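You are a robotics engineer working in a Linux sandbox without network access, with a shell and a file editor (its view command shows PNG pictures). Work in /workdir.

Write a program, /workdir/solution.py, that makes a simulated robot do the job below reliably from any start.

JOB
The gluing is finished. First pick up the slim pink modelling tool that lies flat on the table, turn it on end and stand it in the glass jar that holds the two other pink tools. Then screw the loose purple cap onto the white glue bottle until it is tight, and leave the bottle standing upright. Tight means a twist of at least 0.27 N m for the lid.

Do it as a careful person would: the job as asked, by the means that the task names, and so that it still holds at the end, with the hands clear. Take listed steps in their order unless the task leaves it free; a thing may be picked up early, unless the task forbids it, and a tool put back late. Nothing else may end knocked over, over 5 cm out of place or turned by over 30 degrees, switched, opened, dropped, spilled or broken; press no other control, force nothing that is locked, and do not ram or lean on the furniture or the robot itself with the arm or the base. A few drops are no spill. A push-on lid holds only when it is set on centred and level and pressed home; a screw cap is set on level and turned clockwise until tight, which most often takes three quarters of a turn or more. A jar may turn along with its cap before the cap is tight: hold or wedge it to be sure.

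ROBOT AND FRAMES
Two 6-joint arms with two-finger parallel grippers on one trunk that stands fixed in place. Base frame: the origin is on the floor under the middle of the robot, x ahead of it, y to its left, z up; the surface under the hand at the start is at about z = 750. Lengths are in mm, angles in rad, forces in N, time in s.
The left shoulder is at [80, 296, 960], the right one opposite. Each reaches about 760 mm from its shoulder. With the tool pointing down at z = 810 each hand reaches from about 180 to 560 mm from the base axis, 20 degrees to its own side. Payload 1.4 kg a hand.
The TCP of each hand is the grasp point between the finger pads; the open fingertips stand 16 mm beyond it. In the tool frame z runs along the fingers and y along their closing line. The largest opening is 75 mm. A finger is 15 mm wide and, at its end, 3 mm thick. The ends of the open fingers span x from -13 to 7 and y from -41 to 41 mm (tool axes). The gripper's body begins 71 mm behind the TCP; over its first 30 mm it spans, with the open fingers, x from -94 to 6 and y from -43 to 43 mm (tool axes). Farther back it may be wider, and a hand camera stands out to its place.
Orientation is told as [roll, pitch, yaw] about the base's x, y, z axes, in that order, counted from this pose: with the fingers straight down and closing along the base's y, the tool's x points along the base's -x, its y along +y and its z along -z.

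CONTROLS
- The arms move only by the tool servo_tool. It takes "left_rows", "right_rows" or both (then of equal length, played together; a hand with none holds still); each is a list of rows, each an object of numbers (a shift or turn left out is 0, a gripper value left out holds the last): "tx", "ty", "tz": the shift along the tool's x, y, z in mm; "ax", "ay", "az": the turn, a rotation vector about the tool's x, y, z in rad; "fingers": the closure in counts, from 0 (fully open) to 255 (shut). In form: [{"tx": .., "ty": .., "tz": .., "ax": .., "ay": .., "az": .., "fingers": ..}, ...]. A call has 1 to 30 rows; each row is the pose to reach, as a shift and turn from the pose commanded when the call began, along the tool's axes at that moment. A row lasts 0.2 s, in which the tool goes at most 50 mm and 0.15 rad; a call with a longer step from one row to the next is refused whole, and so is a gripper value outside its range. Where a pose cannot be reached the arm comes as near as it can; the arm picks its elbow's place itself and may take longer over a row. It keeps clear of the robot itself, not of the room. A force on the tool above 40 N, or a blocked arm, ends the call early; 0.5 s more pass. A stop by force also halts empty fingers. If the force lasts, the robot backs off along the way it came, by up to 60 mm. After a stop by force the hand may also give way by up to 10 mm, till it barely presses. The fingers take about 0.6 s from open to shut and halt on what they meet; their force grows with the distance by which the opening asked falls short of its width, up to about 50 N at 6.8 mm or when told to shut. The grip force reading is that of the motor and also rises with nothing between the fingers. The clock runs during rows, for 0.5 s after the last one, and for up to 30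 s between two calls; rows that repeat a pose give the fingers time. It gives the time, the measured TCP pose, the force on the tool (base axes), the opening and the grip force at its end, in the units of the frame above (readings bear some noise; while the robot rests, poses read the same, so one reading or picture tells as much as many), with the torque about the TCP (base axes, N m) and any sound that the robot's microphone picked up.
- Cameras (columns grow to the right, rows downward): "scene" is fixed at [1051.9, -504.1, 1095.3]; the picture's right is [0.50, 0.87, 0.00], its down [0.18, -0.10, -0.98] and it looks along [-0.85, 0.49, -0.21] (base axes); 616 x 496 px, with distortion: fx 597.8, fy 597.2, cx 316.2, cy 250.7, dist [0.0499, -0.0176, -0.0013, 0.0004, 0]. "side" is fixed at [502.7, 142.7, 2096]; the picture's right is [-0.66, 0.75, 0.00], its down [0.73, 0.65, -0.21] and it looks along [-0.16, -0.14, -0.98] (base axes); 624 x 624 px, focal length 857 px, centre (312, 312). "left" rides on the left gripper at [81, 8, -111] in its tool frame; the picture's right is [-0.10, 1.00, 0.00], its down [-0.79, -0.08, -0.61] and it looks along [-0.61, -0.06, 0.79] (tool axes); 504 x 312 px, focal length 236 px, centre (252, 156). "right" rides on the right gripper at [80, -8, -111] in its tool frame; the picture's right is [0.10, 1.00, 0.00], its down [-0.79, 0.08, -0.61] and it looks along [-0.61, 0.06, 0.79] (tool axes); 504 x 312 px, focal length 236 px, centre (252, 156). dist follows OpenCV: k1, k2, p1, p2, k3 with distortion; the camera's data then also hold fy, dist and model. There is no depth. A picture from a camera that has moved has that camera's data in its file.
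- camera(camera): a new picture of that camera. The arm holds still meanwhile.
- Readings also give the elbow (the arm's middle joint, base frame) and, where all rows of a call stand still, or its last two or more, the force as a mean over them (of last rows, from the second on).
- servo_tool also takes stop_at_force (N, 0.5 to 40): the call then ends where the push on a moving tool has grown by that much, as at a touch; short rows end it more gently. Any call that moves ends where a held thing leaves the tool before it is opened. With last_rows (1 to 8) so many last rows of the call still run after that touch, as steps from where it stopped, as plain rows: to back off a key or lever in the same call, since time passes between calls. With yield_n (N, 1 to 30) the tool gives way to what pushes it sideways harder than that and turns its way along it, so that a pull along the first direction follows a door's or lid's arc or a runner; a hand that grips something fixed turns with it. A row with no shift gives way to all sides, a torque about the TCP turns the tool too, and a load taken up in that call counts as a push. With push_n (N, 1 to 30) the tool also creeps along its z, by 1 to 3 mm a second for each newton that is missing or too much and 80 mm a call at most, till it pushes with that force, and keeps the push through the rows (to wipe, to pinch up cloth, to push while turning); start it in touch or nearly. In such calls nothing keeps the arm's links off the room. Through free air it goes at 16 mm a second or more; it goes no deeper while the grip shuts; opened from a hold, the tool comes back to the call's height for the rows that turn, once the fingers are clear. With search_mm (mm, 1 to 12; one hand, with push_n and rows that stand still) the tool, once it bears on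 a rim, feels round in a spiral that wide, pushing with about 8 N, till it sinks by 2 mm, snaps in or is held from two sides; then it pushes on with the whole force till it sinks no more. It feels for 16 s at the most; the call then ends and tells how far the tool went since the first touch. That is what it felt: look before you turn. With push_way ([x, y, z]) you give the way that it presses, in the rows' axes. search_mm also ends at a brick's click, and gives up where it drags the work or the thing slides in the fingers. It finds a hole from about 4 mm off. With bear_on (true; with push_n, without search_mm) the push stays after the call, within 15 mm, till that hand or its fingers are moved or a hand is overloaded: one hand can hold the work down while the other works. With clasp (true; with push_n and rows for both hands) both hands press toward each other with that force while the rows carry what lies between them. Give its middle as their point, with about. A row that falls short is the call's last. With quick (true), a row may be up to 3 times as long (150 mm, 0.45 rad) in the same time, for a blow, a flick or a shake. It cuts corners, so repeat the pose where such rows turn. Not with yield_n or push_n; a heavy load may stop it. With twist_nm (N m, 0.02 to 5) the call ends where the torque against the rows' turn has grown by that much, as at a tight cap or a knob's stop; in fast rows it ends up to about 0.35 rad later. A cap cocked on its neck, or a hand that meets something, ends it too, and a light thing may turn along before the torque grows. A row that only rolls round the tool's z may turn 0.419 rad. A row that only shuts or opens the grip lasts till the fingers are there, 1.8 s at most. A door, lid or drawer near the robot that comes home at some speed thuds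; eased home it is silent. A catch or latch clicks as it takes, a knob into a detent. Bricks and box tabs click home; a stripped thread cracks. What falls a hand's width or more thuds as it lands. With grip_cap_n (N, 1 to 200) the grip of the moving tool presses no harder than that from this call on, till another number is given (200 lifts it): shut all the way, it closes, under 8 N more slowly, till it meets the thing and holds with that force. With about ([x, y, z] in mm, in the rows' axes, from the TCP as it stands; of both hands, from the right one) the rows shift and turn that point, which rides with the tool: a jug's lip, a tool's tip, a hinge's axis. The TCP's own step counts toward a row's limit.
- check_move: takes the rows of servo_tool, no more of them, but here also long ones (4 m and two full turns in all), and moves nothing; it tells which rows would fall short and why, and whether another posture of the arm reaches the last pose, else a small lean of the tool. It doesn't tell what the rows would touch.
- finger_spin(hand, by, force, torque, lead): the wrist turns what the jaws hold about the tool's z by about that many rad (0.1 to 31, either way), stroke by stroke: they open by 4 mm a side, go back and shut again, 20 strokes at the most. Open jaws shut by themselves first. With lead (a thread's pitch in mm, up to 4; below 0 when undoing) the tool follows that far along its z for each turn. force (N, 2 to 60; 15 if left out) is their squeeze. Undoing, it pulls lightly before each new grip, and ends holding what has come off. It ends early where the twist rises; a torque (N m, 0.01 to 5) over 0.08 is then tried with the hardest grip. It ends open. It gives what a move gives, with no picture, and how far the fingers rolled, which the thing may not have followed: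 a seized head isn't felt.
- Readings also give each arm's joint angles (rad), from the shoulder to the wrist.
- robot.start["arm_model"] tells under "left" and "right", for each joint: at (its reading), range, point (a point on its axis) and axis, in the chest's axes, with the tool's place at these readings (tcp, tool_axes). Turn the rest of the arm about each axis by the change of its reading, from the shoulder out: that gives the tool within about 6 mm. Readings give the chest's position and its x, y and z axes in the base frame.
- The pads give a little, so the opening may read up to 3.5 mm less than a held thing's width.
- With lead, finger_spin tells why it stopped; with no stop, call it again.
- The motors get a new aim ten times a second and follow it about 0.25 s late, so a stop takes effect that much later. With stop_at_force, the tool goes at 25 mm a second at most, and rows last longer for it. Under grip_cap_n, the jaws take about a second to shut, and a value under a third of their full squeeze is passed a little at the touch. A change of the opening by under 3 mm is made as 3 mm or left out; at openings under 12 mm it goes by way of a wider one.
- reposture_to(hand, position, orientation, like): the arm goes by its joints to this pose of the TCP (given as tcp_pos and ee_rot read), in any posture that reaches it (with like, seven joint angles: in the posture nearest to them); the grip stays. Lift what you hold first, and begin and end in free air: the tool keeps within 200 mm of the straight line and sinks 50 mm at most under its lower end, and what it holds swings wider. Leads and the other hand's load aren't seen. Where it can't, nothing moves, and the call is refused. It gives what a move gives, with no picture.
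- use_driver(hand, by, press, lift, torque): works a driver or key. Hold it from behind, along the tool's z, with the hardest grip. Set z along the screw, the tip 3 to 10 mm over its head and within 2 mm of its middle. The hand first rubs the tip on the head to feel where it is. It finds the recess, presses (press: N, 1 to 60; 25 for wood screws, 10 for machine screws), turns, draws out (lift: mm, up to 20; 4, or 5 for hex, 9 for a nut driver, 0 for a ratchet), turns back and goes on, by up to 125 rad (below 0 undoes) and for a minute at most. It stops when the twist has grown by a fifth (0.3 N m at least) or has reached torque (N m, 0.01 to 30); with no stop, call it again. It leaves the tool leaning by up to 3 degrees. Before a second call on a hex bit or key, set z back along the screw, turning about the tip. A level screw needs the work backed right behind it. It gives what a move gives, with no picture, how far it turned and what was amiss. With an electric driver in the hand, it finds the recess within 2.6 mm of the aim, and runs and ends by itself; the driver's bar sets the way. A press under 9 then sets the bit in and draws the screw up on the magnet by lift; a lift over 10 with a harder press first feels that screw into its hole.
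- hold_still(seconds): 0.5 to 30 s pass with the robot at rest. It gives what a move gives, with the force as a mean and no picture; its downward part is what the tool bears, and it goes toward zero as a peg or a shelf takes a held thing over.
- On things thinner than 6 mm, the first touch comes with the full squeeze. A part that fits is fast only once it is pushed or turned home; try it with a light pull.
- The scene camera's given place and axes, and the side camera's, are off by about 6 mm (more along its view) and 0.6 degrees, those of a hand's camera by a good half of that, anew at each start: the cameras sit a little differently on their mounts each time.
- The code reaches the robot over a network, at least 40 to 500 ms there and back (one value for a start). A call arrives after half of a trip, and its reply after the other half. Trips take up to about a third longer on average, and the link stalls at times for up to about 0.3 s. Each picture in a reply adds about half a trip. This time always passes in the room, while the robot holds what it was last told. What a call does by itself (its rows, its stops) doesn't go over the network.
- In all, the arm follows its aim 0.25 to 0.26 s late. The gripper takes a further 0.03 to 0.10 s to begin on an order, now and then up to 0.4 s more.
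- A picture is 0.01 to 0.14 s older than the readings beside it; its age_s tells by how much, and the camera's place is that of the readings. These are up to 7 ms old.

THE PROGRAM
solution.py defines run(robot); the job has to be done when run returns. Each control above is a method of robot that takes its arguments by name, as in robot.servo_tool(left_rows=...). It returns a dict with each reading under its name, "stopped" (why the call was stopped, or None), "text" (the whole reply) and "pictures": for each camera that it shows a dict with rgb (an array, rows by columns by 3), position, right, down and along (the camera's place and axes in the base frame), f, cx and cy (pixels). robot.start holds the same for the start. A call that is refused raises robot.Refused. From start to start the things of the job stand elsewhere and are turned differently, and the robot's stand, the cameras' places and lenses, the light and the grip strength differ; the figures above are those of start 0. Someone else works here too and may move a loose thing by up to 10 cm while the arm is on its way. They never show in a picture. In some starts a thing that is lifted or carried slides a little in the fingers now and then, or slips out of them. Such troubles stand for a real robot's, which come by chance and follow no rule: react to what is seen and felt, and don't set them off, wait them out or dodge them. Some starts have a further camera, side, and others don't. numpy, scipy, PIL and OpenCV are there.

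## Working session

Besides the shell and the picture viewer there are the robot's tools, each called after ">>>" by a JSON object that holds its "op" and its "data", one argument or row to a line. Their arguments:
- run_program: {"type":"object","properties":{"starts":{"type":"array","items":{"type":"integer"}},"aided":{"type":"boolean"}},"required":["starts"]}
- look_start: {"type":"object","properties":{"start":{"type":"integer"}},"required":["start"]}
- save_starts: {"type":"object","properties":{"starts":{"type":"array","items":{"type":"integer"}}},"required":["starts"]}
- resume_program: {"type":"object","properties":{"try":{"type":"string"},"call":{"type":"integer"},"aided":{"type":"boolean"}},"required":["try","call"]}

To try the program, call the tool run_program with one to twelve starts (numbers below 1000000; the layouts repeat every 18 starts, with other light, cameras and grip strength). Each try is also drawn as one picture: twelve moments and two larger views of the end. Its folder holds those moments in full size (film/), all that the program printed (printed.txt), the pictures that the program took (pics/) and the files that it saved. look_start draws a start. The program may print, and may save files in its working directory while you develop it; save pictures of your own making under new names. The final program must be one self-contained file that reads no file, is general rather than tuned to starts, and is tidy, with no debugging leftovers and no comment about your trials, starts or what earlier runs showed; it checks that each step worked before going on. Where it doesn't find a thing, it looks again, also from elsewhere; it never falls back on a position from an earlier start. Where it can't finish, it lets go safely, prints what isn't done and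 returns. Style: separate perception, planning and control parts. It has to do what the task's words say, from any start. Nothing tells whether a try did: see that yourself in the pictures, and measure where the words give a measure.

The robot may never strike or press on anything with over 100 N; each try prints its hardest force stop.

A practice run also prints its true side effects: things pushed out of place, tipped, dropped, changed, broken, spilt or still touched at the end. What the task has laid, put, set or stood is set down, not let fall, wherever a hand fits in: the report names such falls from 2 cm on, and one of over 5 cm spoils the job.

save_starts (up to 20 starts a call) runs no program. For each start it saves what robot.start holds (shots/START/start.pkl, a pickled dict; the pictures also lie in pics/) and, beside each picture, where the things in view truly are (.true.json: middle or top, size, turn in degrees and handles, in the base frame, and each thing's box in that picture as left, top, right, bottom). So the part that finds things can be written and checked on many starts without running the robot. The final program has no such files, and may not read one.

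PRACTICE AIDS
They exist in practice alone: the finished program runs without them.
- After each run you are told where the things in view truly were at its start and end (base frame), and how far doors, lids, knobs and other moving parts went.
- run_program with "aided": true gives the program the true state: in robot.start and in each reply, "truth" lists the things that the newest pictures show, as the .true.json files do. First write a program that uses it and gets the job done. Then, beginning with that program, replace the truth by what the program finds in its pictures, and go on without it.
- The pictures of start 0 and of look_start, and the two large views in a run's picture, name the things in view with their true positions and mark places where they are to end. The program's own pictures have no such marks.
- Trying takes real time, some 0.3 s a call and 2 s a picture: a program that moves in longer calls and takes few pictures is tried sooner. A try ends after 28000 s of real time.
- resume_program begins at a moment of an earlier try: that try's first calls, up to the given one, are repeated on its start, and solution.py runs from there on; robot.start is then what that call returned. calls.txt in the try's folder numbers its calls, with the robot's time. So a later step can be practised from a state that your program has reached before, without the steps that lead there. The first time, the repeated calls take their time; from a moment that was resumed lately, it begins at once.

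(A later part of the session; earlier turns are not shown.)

View /workdir/v/a.png

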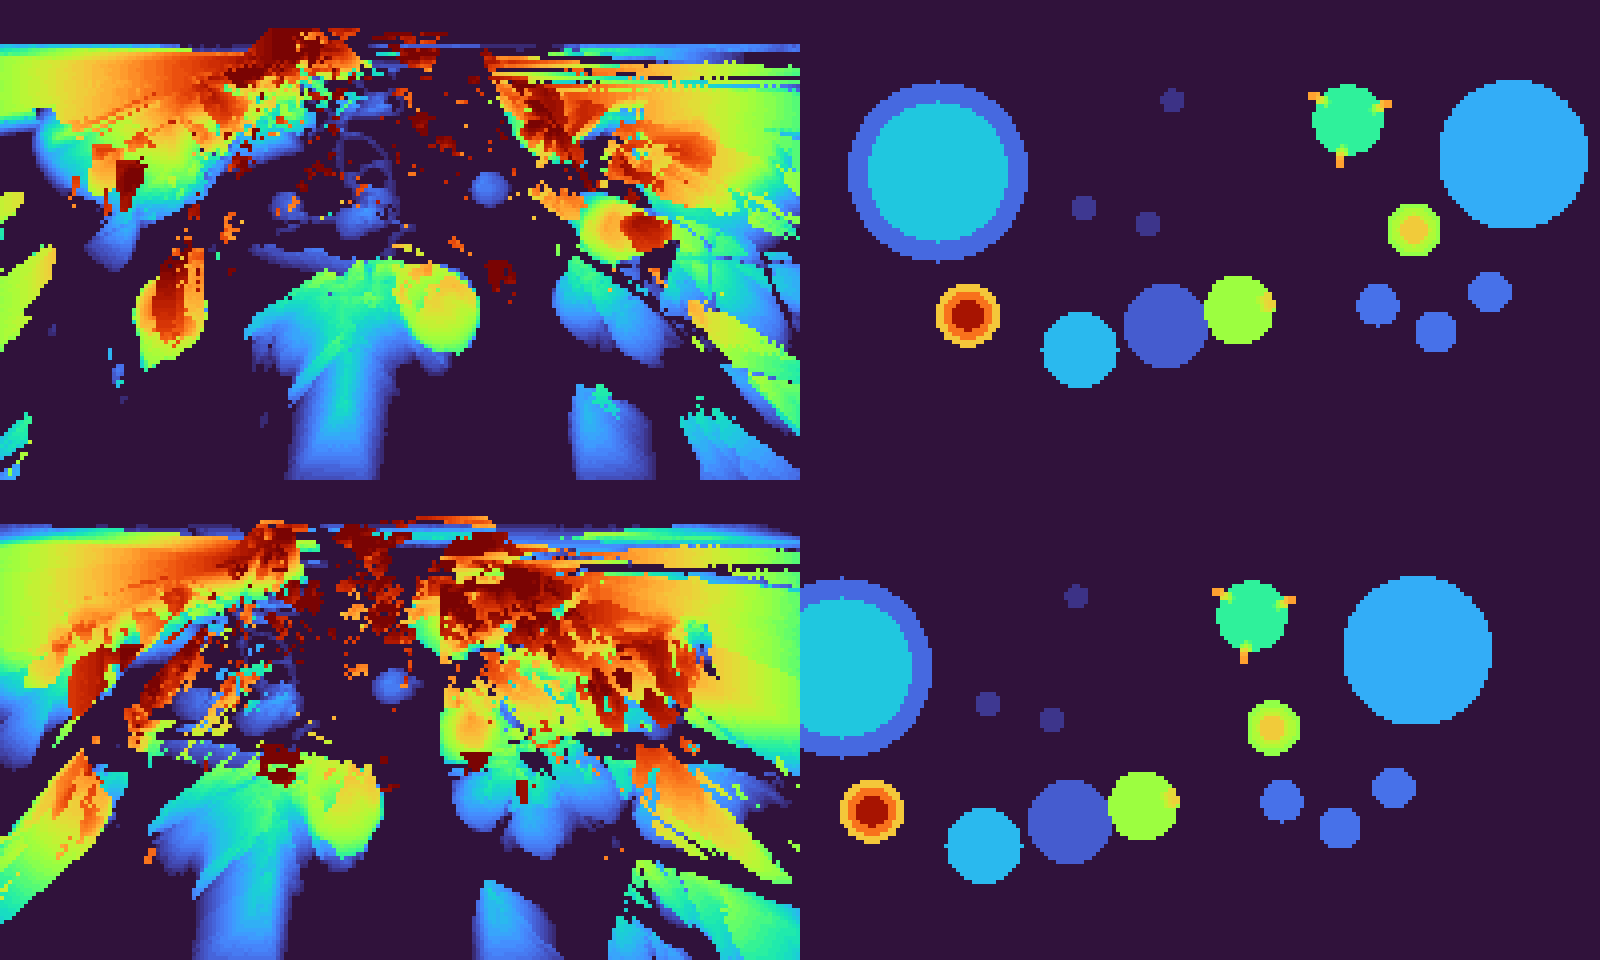

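```bash
cd /workdir; wc -l src/*; cat src/00_head.py src/10_geometry.py
```

```text
   15 src/00_head.py
  203 src/10_geometry.py
   61 src/20_views.py
  167 src/21_calib.py
  164 src/22_things.py
   26 src/23_heights.py
   60 src/30_space.py
   20 src/35_plans.py
  126 src/40_control.py
  842 total
"""Stand the modelling tool in the glass jar, then screw the cap onto the glue bottle."""

from itertools import combinations

import cv2
import numpy as np
from scipy import ndimage
from scipy.optimize import least_squares
from scipy.spatial.distance import cdist
from scipy.spatial.transform import Rotation

TABLE_Z = 750.0
CELL = 4.0
MAP_X = np.arange(200.0, 780.0, CELL)
MAP_Y = np.arange(-520.0, 460.0, CELL)
# ---------------------------------------------------------------------------
# Geometry and kinematics
# ---------------------------------------------------------------------------

UP = np.array([0.0, 0.0, 1.0])
POINTING_DOWN = np.diag([-1.0, 1.0, -1.0])
JOINTS = [0, 1, 3, 4, 5, 6]          # the readings that belong to real joints


def unit(v):
    return v / np.linalg.norm(v, axis=-1, keepdims=True)


def heading(angle):
    return np.array([np.cos(angle), np.sin(angle), 0.0])


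def azimuth(v):
    return np.arctan2(v[1], v[0])


def wrap(angle):
    return (angle + np.pi) % (2 * np.pi) - np.pi


def turn(rotvec):
    return cv2.Rodrigues(np.asarray(rotvec, float))[0]


def rotvec(matrix):
    return Rotation.from_matrix(matrix).as_rotvec()


def at_height(point, z):
    return np.array([point[0], point[1], z], float)


def apart(a, b):
    """Distance in plan view."""
    return float(np.hypot(a[0] - b[0], a[1] - b[1]))


def hand_axes(yaw, pitch=0.0, roll=0.0):
    """Hand axes with the body toward `yaw`; pitch swings the fingers that way."""
    return turn(yaw * UP) @ turn([0, -pitch, 0]) @ turn([roll, 0, 0]) @ POINTING_DOWN


def ring(centre, radius, count=48):
    a = np.arange(count) * 2 * np.pi / count
    return centre + radius * np.stack([np.cos(a), np.sin(a), 0 * a], 1)


class Pose:
    """A position and a set of axes."""

    def __init__(self, p, R):
        self.p, self.R = np.array(p, float), np.array(R, float)

    def world(self, local):
        return self.p + np.asarray(local, float) @ self.R.T

    def local(self, world):
        return (np.asarray(world, float) - self.p) @ self.R

    def shifted(self, offset):
        return Pose(self.p + offset, self.R)

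    def turned(self, vector, about):
        R = turn(vector)
        return Pose(about + R @ (self.p - about), R @ self.R)

    def toward(self, other, share):
        return Pose(self.p + share * (other.p - self.p),
                    turn(share * rotvec(other.R @ self.R.T)) @ self.R)

    @staticmethod
    def placing(local, world, R):
        """The pose with axes R that has its point `local` at `world`."""
        return Pose(world - R @ np.asarray(local, float), R)


class Chain:
    """The nominal joint chain of one arm, with closed-form inverse kinematics."""

    def __init__(self, model, chest):
        self.q0 = np.array(model["at"])[JOINTS]
        self.limits = np.array(model["range"])[JOINTS]
        self.points = np.array(model["point"])[JOINTS] + chest
        self.axes = unit(np.array(model["axis"])[JOINTS])
        self.home = Pose(np.array(model["tcp"]) + chest,
                         Rotation.from_matrix(np.array(model["tool_axes"]).T).as_matrix())
        self.base = self.points[0]
        gap = self.points[5] - self.points[4]
        self.wrist = self.home.local(self.points[4] + self.axes[4] * (gap @ self.axes[4]))
        self.out = np.cross(self.axes[1], UP)
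        upper, fore = self.points[2] - self.points[1], self.points[3] - self.points[2]
        self.lengths = np.linalg.norm([upper, fore, self.home.world(self.wrist) - self.points[3]], axis=1)
        self.signs = np.sign([self.axes[0, 2], 1, 1, 1, self.axes[4] @ self.out,
                              self.axes[5] @ self.home.R[:, 2]])
        self.angles0 = self._angles(self.home)[0]

    def links(self, q):
        """Hand pose, joint points and joint axes."""
        R, t, points, axes = np.eye(3), np.zeros(3), [], []
        for point, axis, angle in zip(self.points, self.axes, q - self.q0):
            points.append(R @ point + t)
            axes.append(R @ axis)
            R = R @ turn(axis * angle)
            t = points[-1] - R @ point
        return Pose(R @ self.home.p + t, R @ self.home.R), np.array(points), np.array(axes)

    def forward(self, q):
        return self.links(q)[0]

    def travel(self, a, b):
        """The length in mm of a move in joint space, with turns counted at a lever of 220 mm."""
        poses = [self.forward(q) for q in np.linspace(a, b, 2 + int(abs(a - b).max() / 0.3))]
        return (len(poses) - 1) * max(max(np.linalg.norm(v.p - u.p), 220 * np.linalg.norm(rotvec(u.R.T @ v.R)))
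                                      for u, v in zip(poses, poses[1:]))

    def loads(self, q):
        """A measure of the weight that each joint bears."""
        slopes = np.cumsum(q[1:4] - self.q0[1:4] + self.angles0[1:4])
        return np.r_[0, np.array([[1, 0.63, 0.2], [0, 1, 0.33], [0, 0, 1]]) @ np.sin(slopes), 0, 0]

    def _angles(self, pose):
        """Geometric joint angles for a pose, and the spare reach in mm."""
        upper, fore, drop = self.lengths
        wrist = pose.world(self.wrist) - self.base
        az = azimuth(wrist)
        out, side = heading(az), heading(az + np.pi / 2)
        z = pose.R[:, 2]
        slope = np.arctan2(z @ out, z[2]) % (2 * np.pi)
        shoulder = self.points[1] - self.base
        r = wrist @ out - drop * np.sin(slope) - shoulder @ self.out
        h = wrist[2] - drop * np.cos(slope) - shoulder[2]
        span = np.hypot(r, h)
        bend = np.arccos(np.clip((span ** 2 - upper ** 2 - fore ** 2) / (2 * upper * fore), -1, 1))
        lift = np.arctan2(r, h) - np.arctan2(fore * np.sin(bend), upper + fore * np.cos(bend))
        motor = (UP * np.sin(slope) - out * np.cos(slope)) @ pose.R
        angles = [az, lift, bend, slope - lift - bend, np.arcsin(np.clip(z @ side, -1, 1)),
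                  np.arctan2(motor[1], -motor[0])]
        return np.array(angles), upper + fore - span

    def inverse(self, pose):
        """Joint angles for a pose, or None beyond the arm's reach."""
        angles, spare = self._angles(pose)
        return self.q0 + self.signs * (angles - self.angles0) if spare > 0 else None


class Arm:
    """An arm with its calibration, which turns joint readings into true poses."""

    # joint offsets, base shift, camera shift, camera turn, sag of the shoulder, elbow and wrist
    MEAN = np.array([0, -.02, -.016, .03, 0, 0, 8, 0, -3, 0, 0, 0, 0, 0, 0, .013, .013, .004], float)
    SPREAD = np.array([.012, .015, .015, .04, .03, .05, 8, 6, 5, 4, 4, 4, .006, .006, .006, .005, .005, .005])

    def __init__(self, name, start):
        self.name = name
        self.chain = Chain(start["arm_model"][name], np.array(start["chest position"]))
        self.params = self.MEAN.copy()
        self.camera = self.table_colour = None
        self.fingertips = []

    def offsets(self, q, params):
        """True joint angles minus their readings."""
        return params[:6] + np.r_[0, params[15:18], 0, 0] * self.chain.loads(q)

    def links(self, q, params=None):
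        params = self.params if params is None else params
        pose, points, axes = self.chain.links(q + self.offsets(q, params))
        return pose.shifted(params[6:9]), points + params[6:9], axes

    def pose(self, q, params=None):
        return self.links(q, params)[0]

    def mount(self, params):
        """The camera's pose in the hand's frame."""
        return Pose(self.camera.p + params[9:12], turn(params[12:15]) @ self.camera.R)

    def camera_pose(self, q, params=None):
        params = self.params if params is None else params
        hand, mount = self.pose(q, params), self.mount(params)
        return Pose(hand.world(mount.p), hand.R @ mount.R)

    def fingertip_misses(self, params):
        """How far the camera sees its own fingertips from where it should, in standard errors."""
        mount = self.mount(params)
        local = np.array([mount.local(point) for point, _ in self.fingertips]).reshape(-1, 3)
        seen = np.array([ray[:2] for _, ray in self.fingertips]).reshape(-1, 2)
        return ((local[:, :2] / local[:, 2:] - seen) / 0.0012).ravel()

    def solve(self, pose):
        """Joint readings that give a true pose, or None."""
        q = self.chain.inverse(pose.shifted(-self.params[6:9]))
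        return None if q is None else q - self.offsets(q, self.params)

    def slack(self, q):
        """Least distance to a joint's end in rad; a straight elbow counts as an end."""
        if q is None:
            return -1.0
        limits = self.chain.limits
        return float(min((q - limits[:, 0]).min(), (limits[:, 1] - q).min(), q[2] - 0.45))
```

```bash
cd /workdir; cat src/20_views.py src/21_calib.py
```

```text
# ---------------------------------------------------------------------------
# Perception: pictures from the hands, and calibration of the arms from them
# ---------------------------------------------------------------------------

class View:
    """A hand camera's picture, with the joint readings at which it was taken."""

    def __init__(self, picture, arm, q, gap):
        self.rgb = np.ascontiguousarray(picture["rgb"], np.uint8)
        self.f, self.centre = picture["f"], np.array([picture["cx"], picture["cy"]]) - 0.5
        self.arm, self.q, self.gap = arm, q, gap
        levels = np.log(self.rgb.astype(np.float32) + 8)
        self.logs = np.dstack([levels[..., 0] - levels[..., 1], levels[..., 2] - levels[..., 1], levels.mean(2)])
        self.update()

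    def update(self):
        """Take over the arm's present calibration."""
        self.hand, self.camera = self.arm.pose(self.q), self.arm.camera_pose(self.q)
        self.free = self._unobstructed()

    @property
    def tint(self):
        """Redness, blueness and brightness, counted from those of the table."""
        return self.logs - self.arm.table_colour

    def _unobstructed(self):
        mask = np.ones(self.rgb.shape[:2], np.uint8)
        finger = FINGER[:, :3] + [0, self.gap / 2, 0]
        body = [[x, y, z] for x in (-100, 8) for y in (-48, 48) for z in (-64, -90)]
        parts = [body] + [part * [1, side, 1] for side in (1, -1)
                          for part in (finger[finger[:, 2] > -30], finger[finger[:, 2] < -20])]
        for part in parts:
            outline = cv2.convexHull(np.round(self.project(self.hand.world(part))).astype(np.int32))
            cv2.fillConvexPoly(mask, outline, 0)
        return cv2.erode(mask, np.ones((9, 9), np.uint8))

    def project(self, points):
        local = self.camera.local(points)
        return self.centre + self.f * local[..., :2] / np.maximum(local[..., 2:], 1e-3)

    def directions(self, pixels):
        """Rays through pixels, in the camera's frame."""
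        flat = (np.asarray(pixels, float) - self.centre) / self.f
        return np.concatenate([flat, np.ones_like(flat[..., :1])], -1)

    def rays(self, pixels):
        return unit(self.directions(pixels) @ self.camera.R.T)

    def on_level(self, pixels, z):
        rays = self.rays(pixels)
        return self.camera.p + rays * (z - self.camera.p[2]) / np.minimum(rays[..., 2:], -1e-3)

    def sample(self, image, points):
        """Values of an image at base-frame points, and whether those are in view."""
        pixels = self.project(points).clip(-99, 9999).astype(np.float32)
        shape = pixels.shape[:-1]
        if pixels.ndim != 3:
            pixels = pixels.reshape(-1, shape[-1], 2)
        values = cv2.remap(image, pixels, None, cv2.INTER_LINEAR, borderMode=cv2.BORDER_REPLICATE)
        seen = cv2.remap(self.free, pixels, None, cv2.INTER_NEAREST) > 0
        return values.reshape(shape + image.shape[2:]), seen.reshape(shape)
PLAN_STEP = 1.25
PLAN = np.stack(np.broadcast_arrays(np.arange(MAP_X[0], MAP_X[-1], PLAN_STEP)[:, None],
                                    np.arange(MAP_Y[0], MAP_Y[-1], PLAN_STEP), TABLE_Z + 1), -1)


def plan_point(cells):
    """Base-frame points of (column, row) places in a plan view."""
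    return PLAN[0, 0] + PLAN_STEP * np.c_[cells[:, 1], cells[:, 0], np.zeros(len(cells))]


def footprint(view, points):
    """How many mm of the table one pixel covers there."""
    reach = np.linalg.norm(points - view.camera.p, axis=-1)
    return view.camera.local(points)[..., 2] * reach / (view.f * (view.camera.p[2] - TABLE_Z))


def plan_view(view):
    """The table's texture as seen from above, and where it is seen sharply enough."""
    values, seen = view.sample(view.logs[..., 2].copy(), PLAN)
    seen &= footprint(view, PLAN) < 3.8
    texture = cv2.GaussianBlur(values, (0, 0), 0.9) - cv2.GaussianBlur(values, (0, 0), 5)
    return texture, cv2.erode(seen.astype(np.uint8), np.ones((15, 15), np.uint8))


def rough_sightings(views):
    """Rows of (spot, view, column, row) for spots that two views share; needs no calibration."""
    sift, found, rows = cv2.SIFT_create(500, contrastThreshold=0.02), [], []
    for texture, seen in map(plan_view, views):
        keys, codes = sift.detectAndCompute((128 + 140 * texture).clip(0, 255).astype(np.uint8), seen)
        found.append((plan_point(np.array([k.pt for k in keys]).reshape(-1, 2)), codes,
                      np.radians([k.angle for k in keys])))
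    for i, j in combinations(range(len(views)), 2):
        (a, codes_a, angles_a), (b, codes_b, angles_b) = found[i], found[j]
        if min(len(a), len(b)) < 3:
            continue
        cost = cdist(codes_a, codes_b)
        cost[(cdist(a, b) > 90) | (abs(wrap(angles_a[:, None] - angles_b)) > 0.5)] = 420
        best, ranked = cost.argmin(1), np.sort(cost, 1)
        mutual = cost.argmin(0)[best] == np.arange(len(a))
        for k in np.flatnonzero(mutual & (ranked[:, 0] < 0.72 * np.minimum(ranked[:, 1], 420))):
            spot = len(rows) // 2
            rows += [(spot, i, *views[i].project(a[k])), (spot, j, *views[j].project(b[best[k]]))]
    return np.array(rows).reshape(-1, 4)


def peak_offset(left, middle, right):
    return 0.5 * (left - right) / (left - 2 * middle + right - 1e-9)


def fine_sightings(views, search, half=6):
    """The same for many views at once, by correlation with their common plan view."""
    textures, masks = map(np.array, zip(*map(plan_view, views)))
    count, edge, rows = masks.sum(0, dtype=int), half + search, []
    ranked = np.sort(np.where(masks, textures, np.float32(9)), 0)
    common = sum(np.take_along_axis(ranked, k.clip(0)[None], 0)[0] for k in (count // 2, (count - 1) // 2)) / 2
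    common[count == 0] = 0
    inner = np.zeros_like(masks[0])
    inner[edge:-edge, edge:-edge] = count[edge:-edge, edge:-edge] >= 2
    corners = cv2.goodFeaturesToTrack(np.tanh(common * 8), 700, 0.002, 8, mask=inner, blockSize=5)
    for spot, (x, y) in enumerate(corners.reshape(-1, 2).astype(int)):
        patch = common[y - half:y + half + 1, x - half:x + half + 1]
        for i in np.flatnonzero(masks[:, y, x]):
            score = cv2.matchTemplate(textures[i, y - edge:y + edge + 1, x - edge:x + edge + 1],
                                      patch, cv2.TM_CCOEFF_NORMED)
            _, top, _, (u, v) = cv2.minMaxLoc(score)
            if top > 0.72 and 0 < u < 2 * search and 0 < v < 2 * search:
                cell = [x + u - search + peak_offset(*score[v, u - 1:u + 2]),
                        y + v - search + peak_offset(*score[v - 1:v + 2, u])]
                rows.append((spot, i, *views[i].project(plan_point(np.array([cell]))[0])))
    return np.array(rows).reshape(-1, 4)


class Bundle:
    """Sightings of spots on or just above the table, and the arms' errors that explain them."""

    def __init__(self, views, sightings):
        spots = sightings[:, 0].astype(int)
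        sightings = sightings[np.bincount(spots)[spots] > 1]
        self.views, self.arms = views, list(dict.fromkeys(view.arm for view in views))
        self.spot = np.unique(sightings[:, 0], return_inverse=True)[1]
        self.view = sightings[:, 1].astype(int)
        self.rays = np.array([views[i].directions(row[2:]) for i, row in zip(self.view, sightings)])
        self.grain = np.array([footprint(views[i], views[i].on_level(row[2:], TABLE_Z))
                               for i, row in zip(self.view, sightings)])
        self.weight, self.flatness = np.ones(len(self.spot)), np.ones(self.spot.max() + 1)

    def _params(self, x):
        return dict(zip(self.arms, Arm.MEAN + Arm.SPREAD * x.reshape(len(self.arms), -1)))

    def _misses(self, x):
        """How far each ray passes its spot in mm, and the spots' heights."""
        params = self._params(x)
        cameras = [view.arm.camera_pose(view.q, params[view.arm]) for view in self.views]
        places = np.array([camera.p for camera in cameras])[self.view]
        rays = np.einsum("nij,nj->ni", np.array([camera.R for camera in cameras])[self.view], self.rays)
        slopes = rays[:, :2] / np.minimum(rays[:, 2:], -0.05)
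        lines = np.c_[places[:, :2] + slopes * (TABLE_Z + 1 - places[:, 2:]), slopes]

        def total(values):
            return np.bincount(self.spot, values * self.weight)

        lines -= (np.array([total(column) for column in lines.T]) / total(1)).T[self.spot]
        hits, slopes = lines[:, :2], lines[:, 2:]
        heights = -total((hits * slopes).sum(1)) / (total((slopes ** 2).sum(1)) + self.flatness)
        return hits + slopes * heights[self.spot, None], heights

    def _residuals(self, x):
        misses, heights = self._misses(x)
        return np.concatenate([(misses * np.sqrt(self.weight)[:, None]).ravel(), heights * np.sqrt(self.flatness), x]
                              + [arm.fingertip_misses(params) for arm, params in self._params(x).items()])

    def adjust(self, noises):
        """Refit with ever less tolerance (in pixels); gives the number of sightings that agree."""
        x = np.concatenate([(arm.params - Arm.MEAN) / Arm.SPREAD for arm in self.arms])
        for noise in noises:
            spread = noise * self.grain
            for _ in range(3):
                misses, heights = self._misses(x)
                self.weight = 1 / (spread ** 2 + (misses ** 2).sum(1) / 2)
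                self.flatness = 0.5 / (4 * noise ** 2 + heights ** 2 * np.where(heights > 0, 2, 0.3))
            x = least_squares(self._residuals, x, max_nfev=2).x
        for arm, params in self._params(x).items():
            arm.params = params
        for view in self.views:
            view.update()
        return int((np.linalg.norm(self._misses(x)[0], axis=1) < 0.7 * self.grain).sum())


def note_table_colour(views):
    """Keep the table's colour as each camera sees it."""
    points, seen_by = PLAN[60:360:8, ::8], {}
    for view in views:
        colours, seen = view.sample(view.logs, points)
        seen_by.setdefault(view.arm, []).append(colours[seen & (footprint(view, points) < 3)])
    for arm, colours in seen_by.items():
        arm.table_colour = np.median(np.vstack(colours), 0)


def note_fingertips(views):
    """Find the tips of the open fingers in the views of one hand."""
    outline = np.array([[-21.7, 0.3, -3], [-8.6, 0.3, 13], [4.7, 0.3, 16], [4.7, 3.1, 16], [7, 5.8, -10]])
    view, light = views[0], np.mean([view.logs[..., 2] for view in views], 0)
    for side in (1, -1):
        points = (outline + [0, np.mean([v.gap for v in views]) / 2, 0]) * [1, side, 1]
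        corners = view.project(view.hand.world(points))
        edges = list(zip(corners, corners[1:], (8, 6, 4, 14)))
        pixels = np.vstack([np.linspace(a, b, 2 * n + 1)[1::2] for a, b, n in edges])
        normals = np.vstack([[side * unit(b - a)[::-1] * [1, -1]] * n for a, b, n in edges])
        shift = np.zeros(2)
        for span in (16, 1.5):
            shifts = shift + np.stack(np.meshgrid(*[np.linspace(-span, span, 33)] * 2), -1).reshape(-1, 1, 2)
            inside, outside = (cv2.remap(light, (shifts + pixels + d * normals).astype(np.float32), None,
                                         cv2.INTER_LINEAR) for d in (-1, 1))
            scores = np.tanh(2 * (outside - inside)).mean(1)
            shift = shifts[scores.argmax(), 0]
        if scores.max() > 0.4:
            view.arm.fingertips.append((points[1], view.directions(corners[1] + shift)))


def calibrate(views):
    """Calibrate the arms from overlapping views of the table; gives the number of good sightings."""
    for arm in {view.arm for view in views if not view.arm.fingertips}:
        note_fingertips([view for view in views if view.arm is arm and view.gap > 73])
    Bundle(views, rough_sightings(views)).adjust((12, 6, 3, 1.5, 1))
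    note_table_colour(views)
    Bundle(views, fine_sightings(views, 5)).adjust((1, 0.5, 0.4))
    return Bundle(views, fine_sightings(views, 4)).adjust((0.4, 0.3, 0.3, 0.3))
```

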